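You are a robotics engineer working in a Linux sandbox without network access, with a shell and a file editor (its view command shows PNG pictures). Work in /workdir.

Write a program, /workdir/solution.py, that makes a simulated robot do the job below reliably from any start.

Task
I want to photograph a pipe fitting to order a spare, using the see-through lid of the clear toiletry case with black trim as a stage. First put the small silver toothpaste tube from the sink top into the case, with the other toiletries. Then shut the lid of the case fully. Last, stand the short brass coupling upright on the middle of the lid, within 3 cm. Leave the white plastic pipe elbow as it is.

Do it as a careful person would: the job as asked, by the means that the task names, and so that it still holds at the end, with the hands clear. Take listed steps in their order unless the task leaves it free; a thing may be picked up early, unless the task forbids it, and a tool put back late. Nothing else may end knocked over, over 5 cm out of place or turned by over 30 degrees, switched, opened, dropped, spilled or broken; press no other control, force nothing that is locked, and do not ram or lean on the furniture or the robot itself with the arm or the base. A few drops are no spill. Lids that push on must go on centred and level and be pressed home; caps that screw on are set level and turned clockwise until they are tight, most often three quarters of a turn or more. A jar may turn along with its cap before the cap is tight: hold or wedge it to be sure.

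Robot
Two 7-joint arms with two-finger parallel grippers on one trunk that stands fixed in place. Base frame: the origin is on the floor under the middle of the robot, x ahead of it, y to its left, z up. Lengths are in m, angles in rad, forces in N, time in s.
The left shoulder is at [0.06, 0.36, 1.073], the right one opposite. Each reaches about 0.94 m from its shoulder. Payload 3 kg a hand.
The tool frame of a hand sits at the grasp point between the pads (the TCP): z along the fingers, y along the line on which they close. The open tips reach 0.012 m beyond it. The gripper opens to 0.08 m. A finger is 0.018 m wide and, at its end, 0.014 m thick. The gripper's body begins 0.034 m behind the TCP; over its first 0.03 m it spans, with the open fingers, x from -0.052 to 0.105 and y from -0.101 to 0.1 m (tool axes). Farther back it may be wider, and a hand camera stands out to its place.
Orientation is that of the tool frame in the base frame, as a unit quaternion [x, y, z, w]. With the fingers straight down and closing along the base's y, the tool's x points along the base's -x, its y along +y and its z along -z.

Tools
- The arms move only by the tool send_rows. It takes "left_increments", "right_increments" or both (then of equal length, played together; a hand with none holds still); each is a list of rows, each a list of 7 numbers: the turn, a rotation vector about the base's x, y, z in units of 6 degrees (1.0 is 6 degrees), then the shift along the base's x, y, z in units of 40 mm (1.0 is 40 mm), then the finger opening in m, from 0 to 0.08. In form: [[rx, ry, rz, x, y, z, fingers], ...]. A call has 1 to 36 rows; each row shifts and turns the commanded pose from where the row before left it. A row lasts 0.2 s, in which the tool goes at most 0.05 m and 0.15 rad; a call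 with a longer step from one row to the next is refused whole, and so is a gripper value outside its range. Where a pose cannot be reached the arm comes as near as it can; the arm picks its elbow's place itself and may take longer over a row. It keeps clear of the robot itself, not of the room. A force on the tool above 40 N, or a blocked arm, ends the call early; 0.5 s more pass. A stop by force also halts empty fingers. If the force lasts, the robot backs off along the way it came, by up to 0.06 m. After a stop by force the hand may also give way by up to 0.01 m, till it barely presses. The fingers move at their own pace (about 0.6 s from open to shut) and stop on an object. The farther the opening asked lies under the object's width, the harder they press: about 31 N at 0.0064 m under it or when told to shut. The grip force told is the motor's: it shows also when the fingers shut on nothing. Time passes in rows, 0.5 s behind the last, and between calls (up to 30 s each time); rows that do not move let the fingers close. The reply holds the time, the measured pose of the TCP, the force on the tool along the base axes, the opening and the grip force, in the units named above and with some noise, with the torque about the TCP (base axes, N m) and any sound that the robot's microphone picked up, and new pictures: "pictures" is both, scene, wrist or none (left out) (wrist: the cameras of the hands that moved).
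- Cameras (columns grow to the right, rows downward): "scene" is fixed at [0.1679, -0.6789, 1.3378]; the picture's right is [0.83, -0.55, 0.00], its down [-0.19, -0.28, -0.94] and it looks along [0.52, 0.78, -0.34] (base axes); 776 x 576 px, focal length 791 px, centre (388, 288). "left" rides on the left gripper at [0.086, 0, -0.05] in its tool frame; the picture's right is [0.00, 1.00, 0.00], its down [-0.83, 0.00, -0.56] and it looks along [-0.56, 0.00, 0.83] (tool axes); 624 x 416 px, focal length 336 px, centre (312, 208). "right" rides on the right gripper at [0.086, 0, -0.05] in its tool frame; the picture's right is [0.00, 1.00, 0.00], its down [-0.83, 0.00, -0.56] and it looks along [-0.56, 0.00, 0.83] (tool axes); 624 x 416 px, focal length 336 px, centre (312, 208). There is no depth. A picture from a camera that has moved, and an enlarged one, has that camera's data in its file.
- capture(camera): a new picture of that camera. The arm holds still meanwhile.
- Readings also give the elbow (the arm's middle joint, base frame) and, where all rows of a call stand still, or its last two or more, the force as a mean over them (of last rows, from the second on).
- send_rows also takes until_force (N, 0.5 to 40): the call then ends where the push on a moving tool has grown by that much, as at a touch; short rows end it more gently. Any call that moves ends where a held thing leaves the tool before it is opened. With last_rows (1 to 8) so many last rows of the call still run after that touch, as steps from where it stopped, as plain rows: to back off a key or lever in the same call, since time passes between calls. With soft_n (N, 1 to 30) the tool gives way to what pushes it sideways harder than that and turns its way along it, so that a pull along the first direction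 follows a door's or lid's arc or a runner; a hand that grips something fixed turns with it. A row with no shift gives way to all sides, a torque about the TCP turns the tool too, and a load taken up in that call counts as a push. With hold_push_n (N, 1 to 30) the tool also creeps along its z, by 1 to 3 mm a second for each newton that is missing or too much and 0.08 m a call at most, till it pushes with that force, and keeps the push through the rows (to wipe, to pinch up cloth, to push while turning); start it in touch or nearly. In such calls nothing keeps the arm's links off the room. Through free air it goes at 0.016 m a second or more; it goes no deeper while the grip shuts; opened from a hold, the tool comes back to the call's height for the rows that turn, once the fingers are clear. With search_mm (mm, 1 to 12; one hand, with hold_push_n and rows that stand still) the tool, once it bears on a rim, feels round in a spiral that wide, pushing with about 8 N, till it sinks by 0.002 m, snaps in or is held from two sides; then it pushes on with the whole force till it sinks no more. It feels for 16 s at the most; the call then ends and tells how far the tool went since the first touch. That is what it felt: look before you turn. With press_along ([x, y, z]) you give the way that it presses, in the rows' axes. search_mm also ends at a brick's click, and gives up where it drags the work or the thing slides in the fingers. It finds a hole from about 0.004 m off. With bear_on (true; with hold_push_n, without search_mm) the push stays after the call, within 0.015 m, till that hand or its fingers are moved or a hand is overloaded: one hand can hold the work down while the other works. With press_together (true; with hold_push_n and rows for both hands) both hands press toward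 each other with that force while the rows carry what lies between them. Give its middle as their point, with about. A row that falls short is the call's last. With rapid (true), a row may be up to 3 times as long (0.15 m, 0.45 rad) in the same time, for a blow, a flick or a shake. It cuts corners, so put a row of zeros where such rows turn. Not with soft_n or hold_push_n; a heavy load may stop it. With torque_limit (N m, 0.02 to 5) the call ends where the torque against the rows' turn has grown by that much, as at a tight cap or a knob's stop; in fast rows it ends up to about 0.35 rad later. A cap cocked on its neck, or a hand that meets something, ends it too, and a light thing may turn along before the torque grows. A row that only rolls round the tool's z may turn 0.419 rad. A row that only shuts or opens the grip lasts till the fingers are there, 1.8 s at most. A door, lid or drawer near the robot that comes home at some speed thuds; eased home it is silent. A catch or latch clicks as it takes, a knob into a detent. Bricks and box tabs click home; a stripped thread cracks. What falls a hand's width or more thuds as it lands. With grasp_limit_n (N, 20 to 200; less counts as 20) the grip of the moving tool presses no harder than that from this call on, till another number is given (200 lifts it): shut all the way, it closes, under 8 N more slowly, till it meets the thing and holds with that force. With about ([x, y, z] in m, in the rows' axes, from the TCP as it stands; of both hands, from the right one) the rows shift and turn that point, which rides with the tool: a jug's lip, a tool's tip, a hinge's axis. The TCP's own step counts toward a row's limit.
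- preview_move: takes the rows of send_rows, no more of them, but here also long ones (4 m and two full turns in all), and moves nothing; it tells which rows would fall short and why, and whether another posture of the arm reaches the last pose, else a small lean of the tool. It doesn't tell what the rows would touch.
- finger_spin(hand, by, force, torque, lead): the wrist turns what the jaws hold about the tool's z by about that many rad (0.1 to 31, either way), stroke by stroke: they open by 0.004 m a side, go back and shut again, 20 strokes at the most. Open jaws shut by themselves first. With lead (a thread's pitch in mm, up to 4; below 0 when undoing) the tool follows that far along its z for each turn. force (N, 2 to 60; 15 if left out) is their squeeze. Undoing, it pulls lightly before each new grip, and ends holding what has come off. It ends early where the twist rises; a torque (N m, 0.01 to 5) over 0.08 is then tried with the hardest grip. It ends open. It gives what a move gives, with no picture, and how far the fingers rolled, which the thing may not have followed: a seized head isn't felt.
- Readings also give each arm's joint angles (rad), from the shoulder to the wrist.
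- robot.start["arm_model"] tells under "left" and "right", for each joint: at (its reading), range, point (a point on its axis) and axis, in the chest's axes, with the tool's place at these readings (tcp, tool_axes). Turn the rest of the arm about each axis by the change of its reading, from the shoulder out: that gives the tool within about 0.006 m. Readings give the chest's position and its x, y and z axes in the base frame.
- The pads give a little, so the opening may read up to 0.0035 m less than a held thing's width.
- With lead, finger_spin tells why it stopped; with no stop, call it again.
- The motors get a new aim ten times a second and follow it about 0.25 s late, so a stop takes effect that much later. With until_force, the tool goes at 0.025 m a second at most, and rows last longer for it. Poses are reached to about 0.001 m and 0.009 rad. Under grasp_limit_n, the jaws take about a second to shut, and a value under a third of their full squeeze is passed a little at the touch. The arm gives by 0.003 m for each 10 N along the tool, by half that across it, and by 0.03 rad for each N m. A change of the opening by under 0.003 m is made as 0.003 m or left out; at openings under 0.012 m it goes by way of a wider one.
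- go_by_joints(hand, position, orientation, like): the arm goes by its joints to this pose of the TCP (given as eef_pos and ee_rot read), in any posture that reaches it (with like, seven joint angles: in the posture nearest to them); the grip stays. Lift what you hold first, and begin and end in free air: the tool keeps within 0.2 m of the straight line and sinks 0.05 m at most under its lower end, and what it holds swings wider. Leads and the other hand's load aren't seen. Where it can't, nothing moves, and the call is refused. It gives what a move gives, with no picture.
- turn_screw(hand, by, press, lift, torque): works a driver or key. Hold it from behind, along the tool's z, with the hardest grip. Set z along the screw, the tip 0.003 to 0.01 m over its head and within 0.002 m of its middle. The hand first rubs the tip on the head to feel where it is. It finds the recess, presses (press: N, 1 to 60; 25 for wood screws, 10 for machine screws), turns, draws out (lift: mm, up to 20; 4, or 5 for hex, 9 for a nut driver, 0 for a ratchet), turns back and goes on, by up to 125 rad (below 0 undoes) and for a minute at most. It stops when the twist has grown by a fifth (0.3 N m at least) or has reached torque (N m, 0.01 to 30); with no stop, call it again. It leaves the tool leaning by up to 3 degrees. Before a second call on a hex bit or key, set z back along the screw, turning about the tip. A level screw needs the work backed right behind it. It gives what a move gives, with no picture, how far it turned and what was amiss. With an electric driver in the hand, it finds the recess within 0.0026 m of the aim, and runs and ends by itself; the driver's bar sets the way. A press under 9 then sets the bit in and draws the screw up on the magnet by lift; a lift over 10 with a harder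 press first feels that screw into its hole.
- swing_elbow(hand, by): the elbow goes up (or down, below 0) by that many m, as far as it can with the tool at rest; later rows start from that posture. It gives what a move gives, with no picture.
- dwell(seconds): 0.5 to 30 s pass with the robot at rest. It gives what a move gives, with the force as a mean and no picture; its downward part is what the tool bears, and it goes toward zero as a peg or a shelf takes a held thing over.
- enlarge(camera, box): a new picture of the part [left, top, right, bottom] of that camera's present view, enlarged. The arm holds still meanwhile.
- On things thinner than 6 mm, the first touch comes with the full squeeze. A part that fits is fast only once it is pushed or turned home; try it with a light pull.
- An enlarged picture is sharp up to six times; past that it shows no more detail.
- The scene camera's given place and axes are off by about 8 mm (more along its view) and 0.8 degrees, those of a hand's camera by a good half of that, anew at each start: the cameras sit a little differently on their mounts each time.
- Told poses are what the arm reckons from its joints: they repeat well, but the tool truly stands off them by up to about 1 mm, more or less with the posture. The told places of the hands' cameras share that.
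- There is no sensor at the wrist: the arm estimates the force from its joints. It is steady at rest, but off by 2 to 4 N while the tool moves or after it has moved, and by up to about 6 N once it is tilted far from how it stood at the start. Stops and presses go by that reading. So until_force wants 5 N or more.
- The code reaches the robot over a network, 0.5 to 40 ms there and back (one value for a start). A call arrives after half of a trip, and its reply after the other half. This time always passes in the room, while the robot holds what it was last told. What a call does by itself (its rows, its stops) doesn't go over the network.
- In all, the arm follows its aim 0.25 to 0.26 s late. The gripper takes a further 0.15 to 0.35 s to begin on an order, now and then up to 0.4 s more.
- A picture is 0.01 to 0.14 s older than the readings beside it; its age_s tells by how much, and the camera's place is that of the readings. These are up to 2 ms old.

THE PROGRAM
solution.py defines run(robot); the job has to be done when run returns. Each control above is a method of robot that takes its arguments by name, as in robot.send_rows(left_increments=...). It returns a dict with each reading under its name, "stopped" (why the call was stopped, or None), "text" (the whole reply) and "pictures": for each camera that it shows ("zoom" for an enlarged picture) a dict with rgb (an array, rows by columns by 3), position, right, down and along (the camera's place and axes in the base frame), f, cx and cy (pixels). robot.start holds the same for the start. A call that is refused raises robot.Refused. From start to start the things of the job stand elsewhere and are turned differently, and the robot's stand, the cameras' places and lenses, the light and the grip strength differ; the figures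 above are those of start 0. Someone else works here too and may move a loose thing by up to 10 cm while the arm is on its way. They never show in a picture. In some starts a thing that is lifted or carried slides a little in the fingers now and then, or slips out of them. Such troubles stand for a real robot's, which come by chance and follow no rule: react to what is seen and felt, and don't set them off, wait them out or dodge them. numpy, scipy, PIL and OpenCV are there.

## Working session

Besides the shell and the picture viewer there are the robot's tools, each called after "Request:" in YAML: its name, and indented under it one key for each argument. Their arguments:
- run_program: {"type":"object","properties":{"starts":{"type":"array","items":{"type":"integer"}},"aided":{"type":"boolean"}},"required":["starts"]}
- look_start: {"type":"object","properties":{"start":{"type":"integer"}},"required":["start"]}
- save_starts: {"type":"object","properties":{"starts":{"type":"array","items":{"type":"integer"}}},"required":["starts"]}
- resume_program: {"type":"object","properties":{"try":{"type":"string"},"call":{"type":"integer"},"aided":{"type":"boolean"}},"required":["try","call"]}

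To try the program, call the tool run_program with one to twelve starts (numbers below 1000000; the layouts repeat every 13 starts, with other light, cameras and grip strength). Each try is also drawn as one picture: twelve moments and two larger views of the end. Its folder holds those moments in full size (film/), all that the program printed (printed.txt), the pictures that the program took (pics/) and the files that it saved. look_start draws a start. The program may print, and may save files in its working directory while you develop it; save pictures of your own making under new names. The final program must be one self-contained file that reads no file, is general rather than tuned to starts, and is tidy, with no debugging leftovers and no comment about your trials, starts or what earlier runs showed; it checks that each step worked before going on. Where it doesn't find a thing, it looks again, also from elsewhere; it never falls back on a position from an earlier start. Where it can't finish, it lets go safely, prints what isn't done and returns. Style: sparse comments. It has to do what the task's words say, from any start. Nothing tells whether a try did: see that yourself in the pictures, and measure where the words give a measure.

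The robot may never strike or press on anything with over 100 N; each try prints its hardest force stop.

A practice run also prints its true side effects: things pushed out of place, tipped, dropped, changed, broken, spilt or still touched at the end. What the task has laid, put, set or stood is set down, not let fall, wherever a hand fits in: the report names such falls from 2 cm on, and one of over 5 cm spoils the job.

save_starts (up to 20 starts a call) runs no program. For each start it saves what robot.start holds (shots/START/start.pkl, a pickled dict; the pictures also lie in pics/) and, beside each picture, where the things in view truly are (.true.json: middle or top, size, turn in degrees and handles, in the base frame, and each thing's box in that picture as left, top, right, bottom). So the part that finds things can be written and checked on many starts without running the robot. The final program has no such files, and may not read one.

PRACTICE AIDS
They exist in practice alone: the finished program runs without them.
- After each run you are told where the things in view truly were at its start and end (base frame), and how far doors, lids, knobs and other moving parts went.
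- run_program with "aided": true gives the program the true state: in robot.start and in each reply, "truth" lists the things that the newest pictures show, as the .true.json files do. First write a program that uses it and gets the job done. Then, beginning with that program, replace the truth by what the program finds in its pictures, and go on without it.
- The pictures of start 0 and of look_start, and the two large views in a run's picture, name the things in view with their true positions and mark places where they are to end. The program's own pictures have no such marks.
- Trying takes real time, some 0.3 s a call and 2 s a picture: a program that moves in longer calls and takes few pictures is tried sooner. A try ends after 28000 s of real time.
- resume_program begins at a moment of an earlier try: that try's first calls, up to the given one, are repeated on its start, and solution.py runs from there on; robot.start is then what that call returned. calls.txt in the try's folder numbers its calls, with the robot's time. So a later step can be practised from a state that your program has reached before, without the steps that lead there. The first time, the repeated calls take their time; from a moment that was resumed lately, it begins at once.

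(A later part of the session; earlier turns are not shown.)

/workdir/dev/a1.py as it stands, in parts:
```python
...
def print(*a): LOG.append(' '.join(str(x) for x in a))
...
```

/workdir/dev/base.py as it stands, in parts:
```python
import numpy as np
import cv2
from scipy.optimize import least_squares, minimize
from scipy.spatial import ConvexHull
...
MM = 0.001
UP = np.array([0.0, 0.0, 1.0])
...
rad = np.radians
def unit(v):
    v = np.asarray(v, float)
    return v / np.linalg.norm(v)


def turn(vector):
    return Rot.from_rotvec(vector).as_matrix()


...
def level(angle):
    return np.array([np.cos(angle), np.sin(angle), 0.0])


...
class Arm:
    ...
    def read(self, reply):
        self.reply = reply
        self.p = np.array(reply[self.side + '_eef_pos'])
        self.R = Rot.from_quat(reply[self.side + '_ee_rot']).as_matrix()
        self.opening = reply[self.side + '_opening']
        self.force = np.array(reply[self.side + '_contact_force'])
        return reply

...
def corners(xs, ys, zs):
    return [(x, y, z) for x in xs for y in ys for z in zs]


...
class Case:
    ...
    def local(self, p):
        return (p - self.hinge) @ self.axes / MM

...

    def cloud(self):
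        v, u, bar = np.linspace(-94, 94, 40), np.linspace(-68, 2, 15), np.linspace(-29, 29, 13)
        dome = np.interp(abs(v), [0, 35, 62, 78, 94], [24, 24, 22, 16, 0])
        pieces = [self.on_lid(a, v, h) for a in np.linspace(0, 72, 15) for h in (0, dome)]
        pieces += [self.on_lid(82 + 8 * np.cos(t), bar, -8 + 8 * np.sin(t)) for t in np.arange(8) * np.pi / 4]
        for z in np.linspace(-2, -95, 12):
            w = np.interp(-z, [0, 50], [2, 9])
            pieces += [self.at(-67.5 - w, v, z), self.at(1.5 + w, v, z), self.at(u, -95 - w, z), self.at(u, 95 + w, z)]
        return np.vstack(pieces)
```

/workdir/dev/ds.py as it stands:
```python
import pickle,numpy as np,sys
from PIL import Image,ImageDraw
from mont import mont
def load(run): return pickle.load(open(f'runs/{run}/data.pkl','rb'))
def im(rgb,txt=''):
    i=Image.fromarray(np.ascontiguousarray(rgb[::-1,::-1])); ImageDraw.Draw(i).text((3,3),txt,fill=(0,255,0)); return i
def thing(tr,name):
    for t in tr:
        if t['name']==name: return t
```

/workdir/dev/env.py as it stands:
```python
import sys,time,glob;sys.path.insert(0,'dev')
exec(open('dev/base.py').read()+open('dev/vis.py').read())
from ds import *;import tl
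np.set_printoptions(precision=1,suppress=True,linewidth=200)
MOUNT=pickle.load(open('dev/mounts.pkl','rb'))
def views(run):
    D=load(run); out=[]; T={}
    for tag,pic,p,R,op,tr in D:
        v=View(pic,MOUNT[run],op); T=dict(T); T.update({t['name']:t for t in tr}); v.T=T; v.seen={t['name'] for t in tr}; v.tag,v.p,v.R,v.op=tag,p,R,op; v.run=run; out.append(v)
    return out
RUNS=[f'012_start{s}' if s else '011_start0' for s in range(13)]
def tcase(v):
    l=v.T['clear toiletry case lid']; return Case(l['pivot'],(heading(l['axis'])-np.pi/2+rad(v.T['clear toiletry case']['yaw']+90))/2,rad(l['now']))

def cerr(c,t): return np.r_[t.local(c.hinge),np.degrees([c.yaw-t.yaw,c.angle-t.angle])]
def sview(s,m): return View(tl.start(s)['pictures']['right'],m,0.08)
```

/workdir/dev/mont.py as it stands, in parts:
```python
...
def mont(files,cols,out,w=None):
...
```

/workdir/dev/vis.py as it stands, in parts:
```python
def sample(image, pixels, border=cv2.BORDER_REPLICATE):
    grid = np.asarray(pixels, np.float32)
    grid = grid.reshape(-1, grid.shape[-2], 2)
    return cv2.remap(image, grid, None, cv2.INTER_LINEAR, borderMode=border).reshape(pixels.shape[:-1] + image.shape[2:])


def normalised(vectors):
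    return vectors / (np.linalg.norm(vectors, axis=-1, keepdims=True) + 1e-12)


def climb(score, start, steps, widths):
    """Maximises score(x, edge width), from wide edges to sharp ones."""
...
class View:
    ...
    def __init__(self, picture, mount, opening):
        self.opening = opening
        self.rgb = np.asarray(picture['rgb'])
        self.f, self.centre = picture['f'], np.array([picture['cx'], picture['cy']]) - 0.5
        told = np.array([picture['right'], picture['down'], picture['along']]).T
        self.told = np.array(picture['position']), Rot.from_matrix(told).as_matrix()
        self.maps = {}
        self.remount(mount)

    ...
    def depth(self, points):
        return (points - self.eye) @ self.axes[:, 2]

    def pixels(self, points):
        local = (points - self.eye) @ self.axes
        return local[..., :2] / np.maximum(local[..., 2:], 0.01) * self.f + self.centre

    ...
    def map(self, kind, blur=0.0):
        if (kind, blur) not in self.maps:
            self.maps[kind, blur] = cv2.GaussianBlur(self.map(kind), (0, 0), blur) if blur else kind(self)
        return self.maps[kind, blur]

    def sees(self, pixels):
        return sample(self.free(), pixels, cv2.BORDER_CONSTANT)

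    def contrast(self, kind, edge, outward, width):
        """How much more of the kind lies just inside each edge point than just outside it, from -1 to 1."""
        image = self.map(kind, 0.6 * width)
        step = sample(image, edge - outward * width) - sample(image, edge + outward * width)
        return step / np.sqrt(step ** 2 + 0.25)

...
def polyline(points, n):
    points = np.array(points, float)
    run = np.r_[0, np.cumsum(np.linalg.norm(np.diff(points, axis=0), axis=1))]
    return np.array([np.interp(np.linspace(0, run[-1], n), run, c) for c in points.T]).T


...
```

```bash
cd /workdir; cat > dev/t5.py <<'E'
exec(open('dev/env.py').read())
ims=[]
def crop(v,c,r=70):
    u,w=v.pixels(np.array(c)).round().astype(int); I=cv2.copyMakeBorder(v.rgb,200,200,200,200,0)[w+200-r:w+200+r,u+200-r:u+200+r]; return I
for s in (0,1,2,3,5,7,8,9,10,11):
    V=views(RUNS[s])
    for k in(0,2,3):
        v=V[k]; t=v.T['travel toothpaste']; I=crop(v,t['centre'],90 if k<3 else 125); I=cv2.resize(I,(166,166))
        f=cv2.GaussianBlur(I.astype(np.float32),(0,0),0.7)+8; F=v.rgb.astype(np.float32)+8
        cool=np.log(f[...,2]/np.sqrt(f[...,0]*f[...,1])); c0=np.median(np.log(F[...,2]/np.sqrt(F[...,0]*F[...,1])))
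        ims+=[Image.fromarray(I),Image.fromarray(np.clip(100+(cool-c0)*400,0,255).astype(np.uint8))]
mont(ims,12,'/tmp/a.png')
for s in range(13):
    V=views(RUNS[s]); v=V[0]; t=v.T['travel toothpaste']; c=np.array(t['centre']); d=level(rad(t['yaw']))
    col=lambda P: np.median(sample(v.rgb.astype(np.float32),v.pixels(np.array(P))),0).round()
    k=np.array(v.T['brass coupling']['centre'])
    print(s,'body',col([c+d*x+UP*.011 for x in np.linspace(-.06,.04,9)]),'cap',col([c+d*x+UP*.009 for x in np.linspace(.056,.066,5)]),'median',np.median(v.rgb.reshape(-1,3),0),'brass',col([k+level(a)*0.0095+UP*0.017 for a in range(6)]),'pad',v.rgb[370,130])
E
python3 dev/t5.py
```

```text
0 body [182. 167. 150.] cap [86. 79. 81.] median [144. 132. 112.] brass [230. 184. 106.] pad [82 81 83]
1 body [185. 170. 152.] cap [99. 91. 89.] median [149. 137. 118.] brass [222. 188. 107.] pad [78 76 74]
2 body [138. 133. 130.] cap [84. 81. 79.] median [116. 111.  97.] brass [147. 123.  68.] pad [79 85 86]
3 body [205. 173. 145.] cap [84. 69. 62.] median [109.  91.  74.] brass [184. 135.  72.] pad [34 30 25]
4 body [218. 194. 172.] cap [80. 71. 72.] median [140. 125. 105.] brass [235. 182.  95.] pad [84 82 79]
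5 body [221. 197. 175.] cap [108.  94.  88.] median [122. 108.  92.] brass [204. 155.  78.] pad [74 70 68]
6 body [255. 251. 236.] cap [93. 84. 85.] median [133. 118. 103.] brass [189. 143.  77.] pad [68 64 61]
7 body [255. 224. 183.] cap [81. 69. 67.] median [133. 114.  93.] brass [172. 124.  60.] pad [75 72 68]
8 body [253. 250. 242.] cap [85. 81. 91.] median [131. 123. 113.] brass [236. 226. 203.] pad [65 66 68]
9 body [247. 249. 230.] cap [147. 133. 123.] median [154. 143. 124.] brass [236. 199. 112.] pad [74 69 60]
10 body [219. 202. 179.] cap [87. 81. 83.] median [161. 147. 123.] brass [206. 161.  85.] pad [38 40 35]
11 body [249. 251. 242.] cap [81. 72. 73.] median [125. 115.  99.] brass [177. 135.  69.] pad [68 69 67]
12 body [203. 173. 144.] cap [107.  88.  73.] median [122. 106.  88.] brass [231. 210. 134.] pad [41 36 34]
```

View /tmp/a.png

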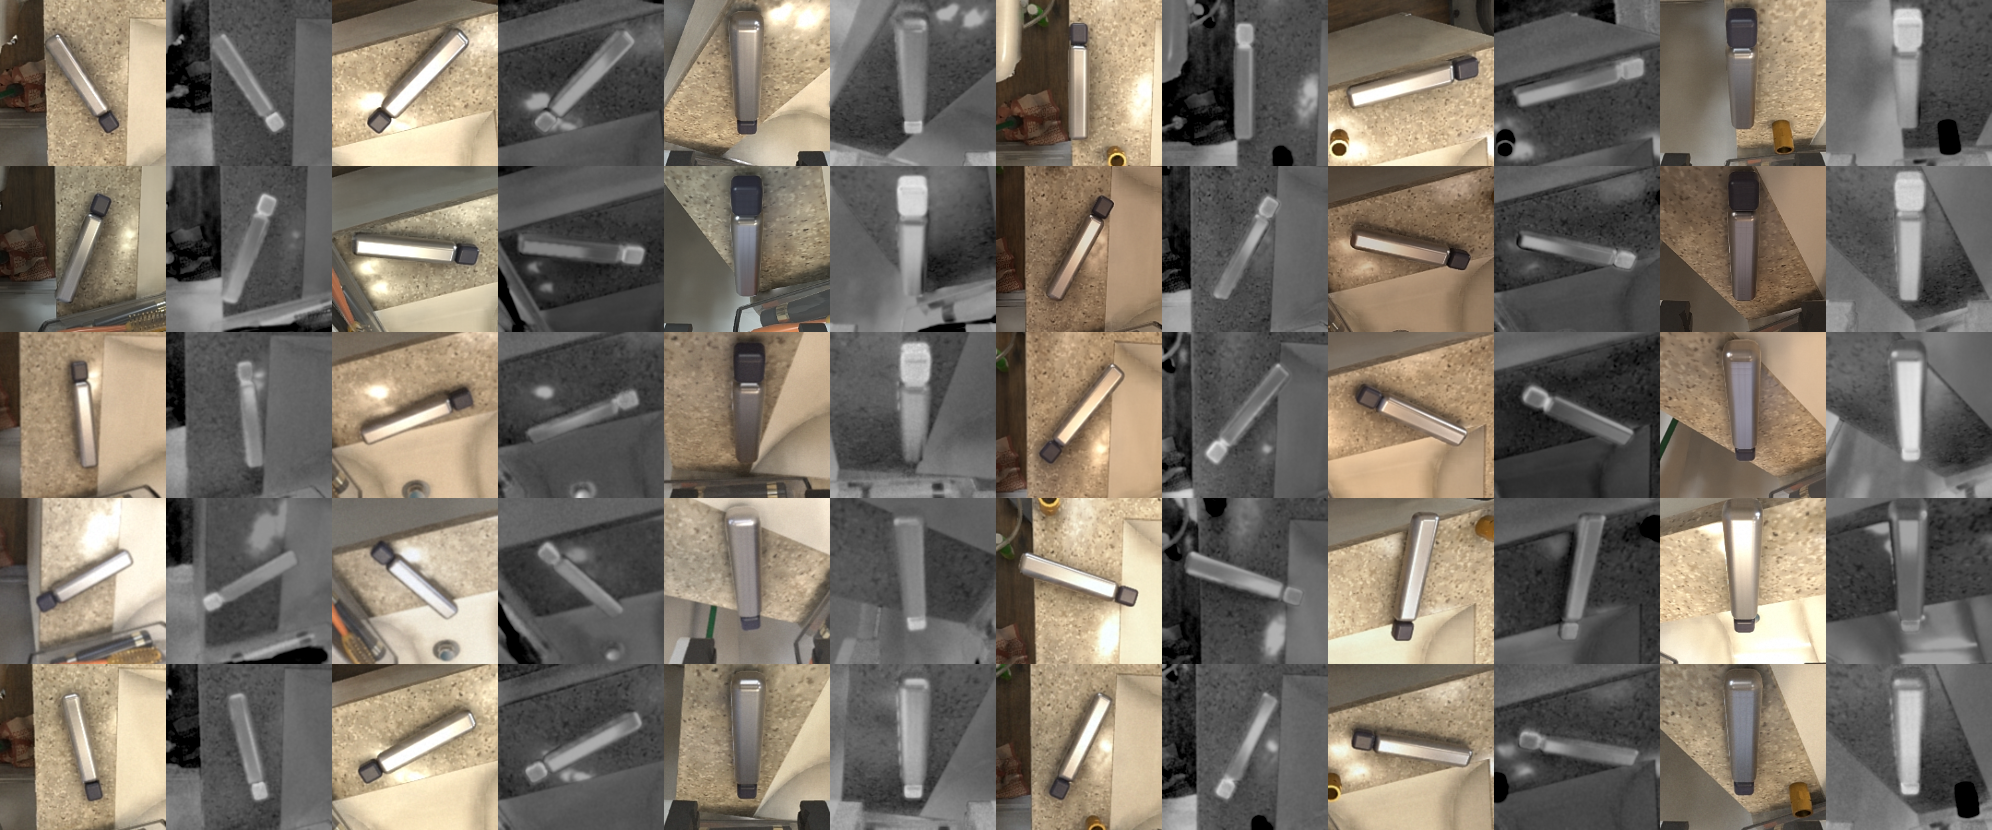

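```bash
cd /workdir; cat > dev/things.py <<'E'


def log_colour(view):
    rgb = view.rgb.astype(np.float32)
    return np.log(rgb + 0.1 * np.percentile(rgb, 75))


def cool(view):
    return view.map(log_colour) @ np.float32([-1, -3, 4])


def steel(view):
    return view.map(cool) + 0.6 * view.map(dark)


def navy(view):
    return 0.5 * view.map(cool) + view.map(dark)


def brass(view):
    r, g, b = np.moveaxis(view.map(log_colour), -1, 0)
    return 2 * (g - b) - 2 * np.maximum(r - 1.6 * g + 0.6 * b, 0)


def rounded_box(x0, x1, y, z, r):
    ball = normalised(np.array([c for c in corners(*[(-1, 0, 1)] * 3) if any(c)], float)) * r
    core = np.array(corners((x0 + r, x1 - r), (r - y, y - r), (r - z, z - r)))
    points = (core[:, None] + ball).reshape(-1, 3)
    return points[ConvexHull(points).vertices] * MM


class Thing:
    """A loose thing, posed by its middle and the yaw and pitch of its long axis."""
    outlines = ()
    match = 0.0

    def __init__(self, pose):
        self.pose = np.array(pose, float)
        self.middle, self.yaw, self.pitch = self.pose[:3], self.pose[3], self.pose[4]
        self.axes = turn([self.pitch * np.sin(self.yaw), -self.pitch * np.cos(self.yaw), 0]) @ turn(UP * self.yaw)
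        self.axis = self.axes[:, 0]

    def contrasts(self, view, width):
        """For each outline: its mean contrast in the view, counting hidden stretches as 0, and the share in view."""
        out = []
        for shape, kind in self.outlines:
            ring = cv2.convexHull(view.pixels(self.middle + shape @ self.axes.T).astype(np.float32))[:, 0]
            ring = polyline(np.vstack([ring, ring[:1]]), 65)
            edge, outward = (ring[1:] + ring[:-1]) / 2, normalised(np.diff(ring, axis=0)) @ [[0, -1], [1, 0]]
            seen = view.sees(edge)
            out.append([(view.contrast(kind, edge, outward, width) * seen).mean(), seen.mean()])
        return np.array(out)

    def fitted(self, views, free, widths=(6, 3, 1.2)):
        def posed(x):
            pose = self.pose.copy()
            pose[free] = x
            return type(self)(pose)

        def score(x, width):
            thing = posed(x)
            return sum(thing.contrasts(view, width)[:, 0] @ self.weights for view in views)

        thing = posed(climb(score, self.pose[free], np.array(self.steps)[free], widths)[0])
        match, seen = sum(thing.contrasts(view, 2.0) for view in views).T
        thing.match = (match / np.maximum(seen, 0.5 * len(views))).min()
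        return thing


class Tube(Thing):
    cap = rounded_box(50.5, 72.5, 11, 10, 4)
    outlines = ((np.vstack([rounded_box(-72.5, 49, 13, 11, 5), cap]), steel), (cap, navy))
    weights = (0.75, 0.25)
    steps = (MM, MM, MM, 0.02, 0.02)


class Coupling(Thing):
    outlines = ((np.array([(x, 11 * np.cos(a), 11 * np.sin(a)) for x in (-17, 17)
                           for a in np.arange(20) * np.pi / 10]) * MM, brass),)
    weights = (1.0,)
    steps = (MM, MM, MM, 0.06, 0.06)


def blobs(views, kind, points, radius):
    """How much each point stands out as a patch of that kind and size, in the views that show it."""
    total, weakest, count = 0, np.inf, 0
    for view in views:
        size = radius * view.f / np.maximum(view.depth(points), 0.05)
        pixels, response = view.pixels(points), np.zeros(points.shape[:-1], np.float32)
        scale = np.clip(np.round(2 * np.log2(0.45 * size)), 3, 8)
        for s in np.unique(scale):
            patch = view.map(kind, 2 ** (s / 2)) - view.map(kind, 2 ** (s / 2 + 1.5))
            response = np.where(scale == s, sample(patch, pixels), response)
        seen = view.sees(pixels) > 0.5
        total, count = total + response * seen, count + seen
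        weakest = np.minimum(weakest, np.where(seen, response, np.inf))
    enough = count >= min(2, len(views))
    return np.where(enough, (total / np.maximum(count, 1) + np.minimum(weakest, 9)) / 2, -1)


def peaks(views, kind, radius, low, high, allowed, n):
    grid = np.stack(np.meshgrid(*[np.arange(a, b + 1e-6, 0.006) for a, b in zip(low[::-1], high[::-1])],
                                indexing='ij')[::-1], -1)
    response = np.where(allowed(grid), blobs(views, kind, grid, radius), -1)
    top = (response == maximum_filter(response, 5)) & (response > 0)
    return grid[top][np.argsort(-response[top])[:n]]


def search_tube(views, low, high, allowed, pitches=(0,)):
    """Tries a body in every direction from each likely cap, then fits the best few."""
    caps = peaks(views, navy, 0.012, low, high, allowed, 25)
    if not len(caps):
        return None
    angles = np.array([(y, p) for y in rad(np.arange(-180, 180, 5)) for p in rad(pitches)])
    axes = np.array([level(y) * np.cos(p) + UP * np.sin(p) for y, p in angles])
    bodies = caps[:, None, None] - axes[:, None] * np.linspace(0.025, 0.125, 6)[:, None]
    body = np.clip(blobs(views, steel, bodies, 0.013), -0.2, 0.3).mean(-1) - ~allowed(bodies).all(-1)
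    tubes = [Tube([*(cap - axes[k] * 0.0615), *angles[k]]) for cap, k in zip(caps, body.argmax(1))]
    tubes.sort(key=lambda t: -sum(t.contrasts(view, 6)[:, 0] @ Tube.weights for view in views))
    free = [0, 1, 3] + [2] * bool(high[2] > low[2]) + [4] * (len(pitches) > 1)
    return max((tube.fitted(views, free) for tube in tubes[:3]), key=lambda t: t.match)


def search_coupling(views, low, high, allowed):
    """Fits the likeliest brass patches, both standing and lying."""
    found = []
    free = [0, 1] + [2] * bool(high[2] > low[2])
    spots = [Coupling([*spot, 0, np.pi / 2]) for spot in peaks(views, brass, 0.013, low, high, allowed, 12)]
    spots.sort(key=lambda c: -sum(c.contrasts(view, 6)[0, 0] for view in views))
    for spot in spots[:3]:
        lying = max((Coupling([*spot.middle, yaw, 0]) for yaw in rad(np.arange(0, 180, 15))),
                    key=lambda c: sum(c.contrasts(view, 4)[0, 0] for view in views))
        found += [spot.fitted(views, free), lying.fitted(views, free + [3])]
    return max(found, key=lambda c: c.match, default=None)
E
sed -i 's/^from scipy.optimize/from scipy.ndimage import maximum_filter\nfrom scipy.optimize/' dev/base.py
sed -i "s/+open('dev\/vis.py').read())/+open('dev\/vis.py').read()+open('dev\/things.py').read())/" dev/env.py
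cat >> dev/env.py <<'E'
def ttube(v): t=v.T['travel toothpaste']; return Tube([*t['centre'],rad(t['yaw']),0])
def tcoup(v): t=v.T['brass coupling']; return Coupling([*t['centre'],0,np.pi/2])
def terr(a,t): return np.r_[(a.middle-t.middle)@turn(UP*t.yaw)*1000,(np.degrees(a.yaw-t.yaw)+180)%360-180,np.degrees(a.pitch)]
def outside(case):
    def f(P):
        l=case.local(P); return ~((abs(l[...,0]+33)<42)&(abs(l[...,1])<100)&(l[...,2]>-100))
    return f
def draw(v,things,crop=None):
    I=np.ascontiguousarray(v.rgb)
    I=I.copy()
    for t in things:
        for shape,_ in t.outlines:
            r=cv2.convexHull(v.pixels(t.middle+shape@t.axes.T).astype(np.float32))
            cv2.polylines(I,[np.round(r*8).astype(np.int32)],True,(0,255,0),1,cv2.LINE_AA,3)
    return im(I,v.tag)
E
cat > dev/t6.py <<'E'
exec(open('dev/env.py').read())
for s,run in enumerate(RUNS):
    V=views(run); case=tcase(V[0]); low=np.array([0.28,-0.25,0.72]); high=np.array([0.8,0.4,0.95])
    t=time.time(); a=search_tube(V[:3],low,high,outside(case)); t1=time.time()-t
    t=time.time(); b=search_coupling(V[:3],low,high,outside(case)); t2=time.time()-t
    out=f'{s} {t1:.1f}s tube {terr(a,ttube(V[0]))} {a.match:.2f} | {t2:.1f}s coup {terr(b,tcoup(V[0]))} {b.match:.2f}'
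    W=[v for v in V if v.tag=='above']; v=W[0]; T=ttube(v); d=np.array([0.17,0.17,0])
    a=search_tube([v],T.middle-d,T.middle+d,outside(case)); out+=f' | 1 view {terr(a,T)} {a.match:.2f}'
    v=W[-1]; T=tcoup(v); b=search_coupling([v],T.middle-d,T.middle+d,outside(case)); out+=f' {terr(b,T)[[0,1,4]]} {b.match:.2f}'
    print(out,flush=True)
E
python3 dev/t6.py
```

```text
0 0.8s tube [ 0.7 -0.9 -2.2  0.3  0. ] 0.47 | 0.7s coup [ 0.5  0.7  2.3  0.  90. ] 0.78 | 1 view [ 3.1 -0.6  0.   0.4  0. ] 0.41 [ 1.9  0.6 90. ] 0.75
1 0.9s tube [-0.9  1.5 -1.9  0.2  0. ] 0.42 | 0.7s coup [-0.1 -0.9 -3.7  0.  90. ] 0.77 | 1 view [-1.3  3.8  0.  -2.1  0. ] 0.43 [-1.4 -0.9 90. ] 0.82
2 0.8s tube [-1.6  1.9  1.7 -1.5  0. ] 0.42 | 0.6s coup [ 1.7 -1.6  4.2  0.  90. ] 0.72 | 1 view [-118.3  -79.8    0.   127.4    0. ] 0.53 [ 0.5 -0.5 90. ] 0.75
3 0.8s tube [-1.7  1.5 -0.7 -1.   0. ] 0.44 | 0.6s coup [-0.1  0.3  0.6  0.  90. ] 0.81 | 1 view [-1.4  0.1  0.   0.2  0. ] 0.51 [ 0.3 -0.2 90. ] 0.85
4 0.7s tube [-1.3  0.9 -2.7  0.2  0. ] 0.50 | 0.7s coup [-1.5 -0.5 -3.3  0.  90. ] 0.81 | 1 view [-1.6  0.5  0.   0.3  0. ] 0.46 [-0.3 -0.5 90. ] 0.84
5 0.8s tube [-2.7 -0.9 -1.3  0.2  0. ] 0.48 | 0.6s coup [-0.8  3.3 -5.   0.  90. ] 0.80 | 1 view [-3.6 -0.4  0.   0.1  0. ] 0.52 [ 2.   0.9 90. ] 0.84
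6 0.7s tube [-0.1  0.7 -1.5 -0.3  0. ] 0.54 | 0.6s coup [ 1.8 -2.9  1.7  0.  90. ] 0.66 | 1 view [-1.6  1.7  0.  -0.   0. ] 0.52 [ 1.9 -1.3 90. ] 0.76
7 0.7s tube [-2.   1.4 -2.2 -0.2  0. ] 0.53 | 0.6s coup [-3.6  2.2 -5.2  0.  90. ] 0.80 | 1 view [-2.7 -1.1  0.   2.2  0. ] 0.42 [-0.7  1.1 90. ] 0.79
8 0.7s tube [-2.3 -1.  -0.6  0.7  0. ] 0.44 | 0.6s coup [-0.7 -0.6  1.7  0.  90. ] 0.55 | 1 view [-2.  -1.3  0.   1.5  0. ] 0.40 [ 0.3  1.3 90. ] 0.82
9 0.7s tube [ 0.3  1.1 -3.1 -0.2  0. ] 0.51 | 0.6s coup [-1.6  1.  -1.5  0.  90. ] 0.78 | 1 view [19.6  0.2  0.   0.3  0. ] 0.29 [-0.6  1.6 90. ] 0.79
10 0.7s tube [ 0.2 -0.2 -2.6 -0.1  0. ] 0.49 | 0.6s coup [ 0.  -0.5  1.2  0.  90. ] 0.74 | 1 view [-1.2 -0.6  0.   0.3  0. ] 0.48 [ 0.8 -0.3 90. ] 0.76
11 0.6s tube [-1.4 -0.8 -0.6  0.9  0. ] 0.43 | 0.7s coup [ 1.3  0.   2.4  0.  90. ] 0.77 | 1 view [ 1.7 -0.4  0.   0.6  0. ] 0.40 [ 0.6  0.3 90. ] 0.86
12 0.7s tube [-1.5  1.6 -0.4 -0.7  0. ] 0.53 | 0.7s coup [-0.  -2.1  0.6  0.  90. ] 0.75 | 1 view [-1.1  1.3  0.   0.7  0. ] 0.42 [ 0.2 -0.5 90. ] 0.78
```

```bash
cd /workdir; cat > dev/t7.py <<'E'
exec(open('dev/env.py').read())
ims=[]
def zoom(v,things,c,r):
    S=4; u,w=v.pixels(np.array(c)).round().astype(int); I=cv2.copyMakeBorder(v.rgb,300,300,300,300,0)[w+300-r:w+300+r,u+300-r:u+300+r]
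    S=500/(2*r); I=cv2.resize(I,(500,500),interpolation=cv2.INTER_CUBIC)
    for t,col in zip(things,[(0,255,0),(255,0,0)]):
        for shape,_ in t.outlines:
            p=(v.pixels(t.middle+shape@t.axes.T)-[u-r,w-r]+0.5)*S-0.5
            cv2.polylines(I,[np.round(cv2.convexHull(p.astype(np.float32))*8).astype(np.int32)],True,col,1,cv2.LINE_AA,3)
    return Image.fromarray(I)
if __name__=='__main__':
  for s in (2,9,5,7):
    V=views(RUNS[s]); case=tcase(V[0]); v=[v for v in V if v.tag=='above'][0]; T=ttube(v); d=np.array([0.17,0.17,0])
    a=search_tube([v],T.middle-d,T.middle+d,outside(case)); ims.append(zoom(v,[T,a],T.middle,130 if s!=2 else 260))
  for s,k in((5,0),(5,2),(7,0),(7,2)):
    V=views(RUNS[s]); T=tcoup(V[0]); ims.append(zoom(V[k],[T,T.fitted(V[:3],[0,1,2])],T.middle,30)); print(T.fitted(V[:3],[0,1,2]).middle-T.middle)
  mont(ims,4,'/tmp/a.png')
E
python3 dev/t7.py
```

```text
[-0.  0. -0.]
[-0.  0. -0.]
[ 0. -0.  0.]
[ 0. -0.  0.]
```

View /tmp/a.png

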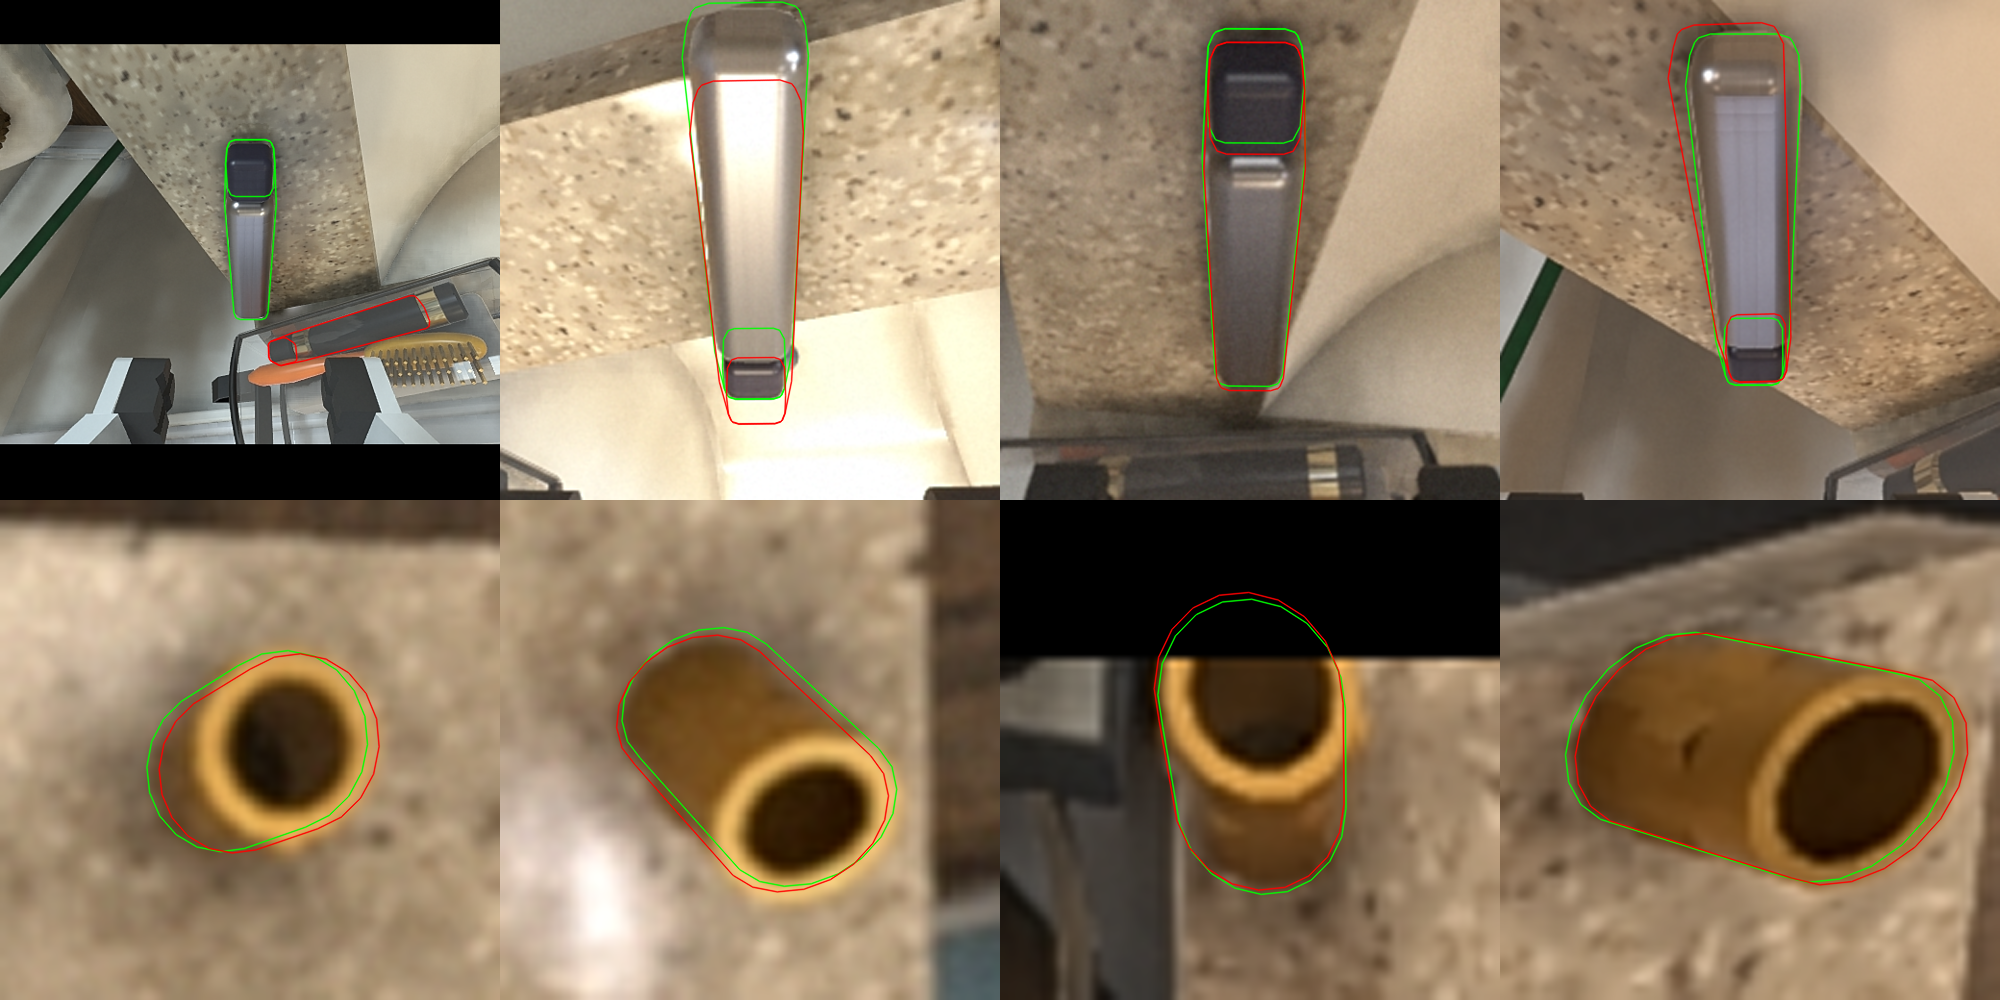

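```bash
cd /workdir; python3 - <<'E'
s=open('dev/things.py').read()
a=s.index('class Thing:'); b=s.index('def blobs(')
s=s[:a]+'''def circle(x, radius):
    return np.array([(x, radius * np.cos(a), radius * np.sin(a)) for a in np.arange(20) * np.pi / 10]) * MM


class Thing:
    """A loose thing, posed by its middle and the yaw and pitch of its long axis."""
    match = 0.0

    def __init__(self, pose):
        self.pose = np.array(pose, float)
        self.middle, self.yaw, self.pitch = self.pose[:3], self.pose[3], self.pose[4]
        self.axes = turn([self.pitch * np.sin(self.yaw), -self.pitch * np.cos(self.yaw), 0]) @ turn(UP * self.yaw)
        self.axis = self.axes[:, 0]

    def hull(self, view, shape):
        return cv2.convexHull(view.pixels(self.middle + shape @ self.axes.T).astype(np.float32))[:, 0]

    def edge(self, view, shape, kind, width):
        """Points round the shape's outline, the contrast there for edges of that width in mm, and which are in view."""
        ring = self.hull(view, shape)
        ring = polyline(np.vstack([ring, ring[:1]]), 65)
        points, outward = (ring[1:] + ring[:-1]) / 2, normalised(np.diff(ring, axis=0)) @ [[0, -1], [1, 0]]
        width = view.widths.setdefault(width, np.clip(width * MM * view.f / view.depth(self.middle), 1, 14))
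        return points, view.contrast(kind, points, outward, width), view.sees(points)

    def score(self, views, width):
        return sum(self.weights @ self.contrasts(view, width)[:, 0] for view in views)

    def fitted(self, views, free, widths=(5, 2.5, 1)):
        def posed(x):
            pose = self.pose.copy()
            pose[free] = x
            return type(self)(pose)

        for view in views:
            view.widths.clear()
        steps = np.array([MM, MM, MM, self.turn_step, self.turn_step])[free]
        thing = posed(climb(lambda x, width: posed(x).score(views, width), self.pose[free], steps, widths)[0])
        match, seen = sum(thing.contrasts(view, 1.5) for view in views).T
        thing.match = (match / np.maximum(seen, 0.6))[:2].min()
        return thing


class Tube(Thing):
    cap, body = rounded_box(50.5, 72.5, 11, 10, 4), rounded_box(-72.5, 49, 13, 11, 5)
    shape = np.vstack([cap, body])
    face = np.array(corners((-66.5, 43), (-7.5, 7.5), (11,))) * MM
    weights, turn_step = np.array([0.5, 0.25, 0.25]), 0.02

    def contrasts(self, view, width):
        _, whole, whole_seen = self.edge(view, self.shape, steel, width)
        _, face, face_seen = self.edge(view, self.face, gloss, width)
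        points, cap, cap_seen = self.edge(view, self.cap, navy, width)
        if (view.eye - self.middle) @ self.axis < 0.03:
            body = self.hull(view, self.body)
            cap_seen = cap_seen * [cv2.pointPolygonTest(body, tuple(p), False) < 0 for p in points]
        return np.array([[(c * seen).mean(), seen.mean()]
                         for c, seen in ((whole, whole_seen), (cap, cap_seen), (face, face_seen))])


class Coupling(Thing):
    shape = np.vstack([circle(-17, 11), circle(17, 11)])
    bore = circle(17, 7.8)
    weights, turn_step = np.array([0.6, 0.0, 0.4]), 0.06

    def contrasts(self, view, width):
        facing = unit(view.eye - self.middle) @ self.axis
        _, whole, whole_seen = self.edge(view, self.shape, brass, width)
        _, bore, bore_seen = self.edge(view, self.bore * np.sign(facing), dark, min(width, 1.5))
        bore_seen = bore_seen * np.clip(3 * abs(facing) - 0.5, 0, 1)
        return np.array([[(c * seen).mean(), seen.mean()]
                         for c, seen in ((whole, whole_seen), (whole, whole_seen), (bore, bore_seen))])


'''+s[b:]
s=s.replace('''def navy(view):''','''def gloss(view):
    return view.map(cool) - view.map(dark)


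def navy(view):''')
s=s.replace("-sum(t.contrasts(view, 6)[:, 0] @ Tube.weights for view in views)","-t.score(views, 5)").replace("-sum(c.contrasts(view, 6)[0, 0] for view in views)","-c.score(views, 5)").replace("sum(c.contrasts(view, 4)[0, 0] for view in views)","c.score(views, 2.5)")
open('dev/things.py','w').write(s)
s=open('dev/vis.py').read()
s=s.replace("        self.maps = {}\n","        self.maps, self.widths, self.cover = {}, {}, None\n")
s=s.replace('''    def sees(self, pixels):
        return sample(self.free(), pixels, cv2.BORDER_CONSTANT)
''','''    def past(self, case):
        """The same view, blind to whatever shows in or through the case."""
        view = copy.copy(self)
        view.cover = self.free().copy()
        points = case.cloud(0)
        points = points[self.depth(points) > 0.02]
        if len(points):
            cv2.fillConvexPoly(view.cover, cv2.convexHull(self.pixels(points).astype(np.int32)), 0)
        return view

    def sees(self, pixels):
        return sample(self.free() if self.cover is None else self.cover, pixels, cv2.BORDER_CONSTANT)
''')
open('dev/vis.py','w').write(s)
s=open('dev/base.py').read()
s=s.replace("import numpy as np\n","import copy\n\nimport numpy as np\n",1).replace("def cloud(self):","def cloud(self, trim=2):").replace("w = np.interp(-z, [0, 50], [2, 9])","w = np.interp(-z, [0, 50], [0, 7]) + trim")
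open('dev/base.py','w').write(s)
E
sed -i 's/for shape,_ in t.outlines:/for shape in [t.shape]+([t.cap,t.face] if isinstance(t,Tube) else [t.bore]):/' dev/env.py dev/t7.py
cat > dev/t6.py <<'E'
exec(open('dev/env.py').read())
for s,run in enumerate(RUNS):
    V=views(run); case=tcase(V[0]); V=[v.past(tcase(v)) for v in V]; low=np.array([0.28,-0.25,0.72]); high=np.array([0.8,0.4,0.95])
    t=time.time(); a=search_tube(V[:3],low,high,outside(case)); t1=time.time()-t
    t=time.time(); b=search_coupling(V[:3],low,high,outside(case)); t2=time.time()-t
    out=f'{s} {t1:.1f}s tube {terr(a,ttube(V[0]))} {a.match:.2f} | {t2:.1f}s coup {terr(b,tcoup(V[0]))} {b.match:.2f}'
    W=[v for v in V if v.tag=='above']; v=W[0]; T=ttube(v); d=np.array([0.17,0.17,0])
    a=search_tube([v],T.middle-d,T.middle+d,outside(case)); out+=f' | 1 view {terr(a,T)} {a.match:.2f}'
    v=W[-1]; T=tcoup(v); b=search_coupling([v],T.middle-d,T.middle+d,outside(case)); out+=f' {terr(b,T)[[0,1,4]]} {b.match:.2f}'
    print(out,flush=True)
E
python3 dev/t6.py
```

```text
0 1.2s tube [ 0.7  0.9 -1.9 -1.2  0. ] 0.37 | 1.2s coup [ 1.2  0.6  0.4  0.  90. ] 0.73 | 1 view [ 0.2 -0.5  0.   0.3  0. ] 0.51 [ 2.   0.6 90. ] 0.80
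1 1.1s tube [-0.9  0.5 -2.3  1.1  0. ] 0.35 | 1.1s coup [-0.2 -0.9 -0.9  0.  90. ] 0.67 | 1 view [-1.3  2.5  0.  -1.   0. ] 0.45 [-1.5 -1.  90. ] 0.84
2 1.1s tube [-1.4 -0.1 -0.6  0.3  0. ] 0.35 | 1.0s coup [ 2.2 -1.8  3.4  0.  90. ] 0.68 | 1 view [-2.7  0.5  0.   0.1  0. ] 0.49 [ 0.3 -0.4 90. ] 0.81
3 1.0s tube [-1.8  0.3 -1.2  0.1  0. ] 0.34 | 1.2s coup [ 0.2 -0.   0.3  0.  90. ] 0.75 | 1 view [-1.4  0.3  0.   0.   0. ] 0.57 [ 0.3 -0.2 90. ] 0.82
4 1.0s tube [-1.6  0.6 -1.6  0.3  0. ] 0.42 | 1.2s coup [-0.1 -0.9 -0.   0.  90. ] 0.75 | 1 view [-1.7  0.8  0.  -0.   0. ] 0.51 [-0.4 -0.7 90. ] 0.86
5 1.0s tube [-2.7 -0.8 -0.7  0.   0. ] 0.39 | 1.2s coup [ 0.8  0.6  1.8  0.  90. ] 0.71 | 1 view [-3.4 -0.1  0.  -0.2  0. ] 0.57 [ 2.2  1.  90. ] 0.87
6 1.1s tube [-0.3  0.2 -1.2  0.2  0. ] 0.45 | 1.1s coup [ 1.1 -0.8  0.2  0.  90. ] 0.57 | 1 view [-1.3  1.7  0.   0.1  0. ] 0.59 [ 2.  -1.1 90. ] 0.81
7 1.2s tube [-2.1  1.4 -1.2 -0.1  0. ] 0.45 | 1.1s coup [-1.5  1.1 -0.8  0.  90. ] 0.73 | 1 view [  17.4   -0.2    0.  -179.9    0. ] 0.24 [-0.7  1.  90. ] 0.84
8 1.2s tube [-2.7 -0.  -1.6  0.4  0. ] 0.34 | 1.0s coup [-0.7  0.9  1.7  0.  90. ] 0.46 | 1 view [-2.8 -1.2  0.   1.1  0. ] 0.45 [ 0.3  1.3 90. ] 0.86
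9 1.2s tube [ 0.3  1.7 -3.6 -0.7  0. ] 0.44 | 1.2s coup [-1.1  0.8 -0.4  0.  90. ] 0.72 | 1 view [ 0.5 -0.2  0.   0.7  0. ] 0.42 [-0.7  1.6 90. ] 0.84
10 1.0s tube [ 0.3  0.5 -1.6 -0.7  0. ] 0.40 | 0.9s coup [ 0.2 -0.4  0.6  0.  90. ] 0.69 | 1 view [-0.7 -0.7  0.   0.2  0. ] 0.51 [ 0.7 -0.5 90. ] 0.82
11 1.1s tube [-1.2  0.7 -1.8 -0.2  0. ] 0.33 | 1.2s coup [-0.8  0.4  0.   0.  90. ] 0.68 | 1 view [-1.3 -0.2  0.   0.3  0. ] 0.44 [ 0.9  0.3 90. ] 0.86
12 1.1s tube [-1.6  0.4 -0.8  0.3  0. ] 0.41 | 1.1s coup [-0.1 -1.2  1.3  0.  90. ] 0.66 | 1 view [  -0.4    1.3    0.  -178.7    0. ] 0.49 [ 0.1 -0.6 90. ] 0.82
```

```bash
cd /workdir; cat > dev/t8.py <<'E'
exec(open('dev/env.py').read())
S=[]
for run in RUNS:
    V=views(run); V=[v.past(tcase(v)) for v in V]
    S+=[(v,ttube(v)) for v in V[:4]]
p=dict(c0=50.5,c1=72.5,cy=11,cz=10,cr=4,b0=-72.5,b1=49,by=13,bz=11,br=5,f0=-66.5,f1=43,fy=7.5,fz=11)
def setp(p):
    Tube.cap=rounded_box(p['c0'],p['c1'],p['cy'],p['cz'],p['cr']);Tube.body=rounded_box(p['b0'],p['b1'],p['by'],p['bz'],p['br']);Tube.shape=np.vstack([Tube.cap,Tube.body])
    Tube.face=np.array(corners((p['f0'],p['f1']),(-p['fy'],p['fy']),(p['fz'],)))*MM
def sc(p):
    setp(p); return np.mean([t.contrasts(v,1.2)[:,0] for v,t in S],0)
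for it in range(2):
  for k in p:
    ds=np.arange(-3,3.1,0.5) if it==0 else np.arange(-1,1.1,0.5); r=[sc(dict(p,**{k:p[k]+d})).sum() for d in ds]; p[k]+=ds[np.argmax(r)]
  print({k:float(x) for k,x in p.items()},(sc(p)*100).round())
E
python3 dev/t8.py
```

```text
{'c0': 47.5, 'c1': 71.5, 'cy': 10.0, 'cz': 10.5, 'cr': 4.0, 'b0': -71.5, 'b1': 46.0, 'by': 11.0, 'bz': 11.5, 'br': 6.0, 'f0': -67.0, 'f1': 41.5, 'fy': 8.0, 'fz': 10.0} [39. 57. 49.]
{'c0': 47.0, 'c1': 71.5, 'cy': 10.0, 'cz': 10.5, 'cr': 4.0, 'b0': -72.5, 'b1': 45.0, 'by': 11.0, 'bz': 11.5, 'br': 6.0, 'f0': -67.0, 'f1': 41.5, 'fy': 8.0, 'fz': 10.0} [39. 58. 49.]
```

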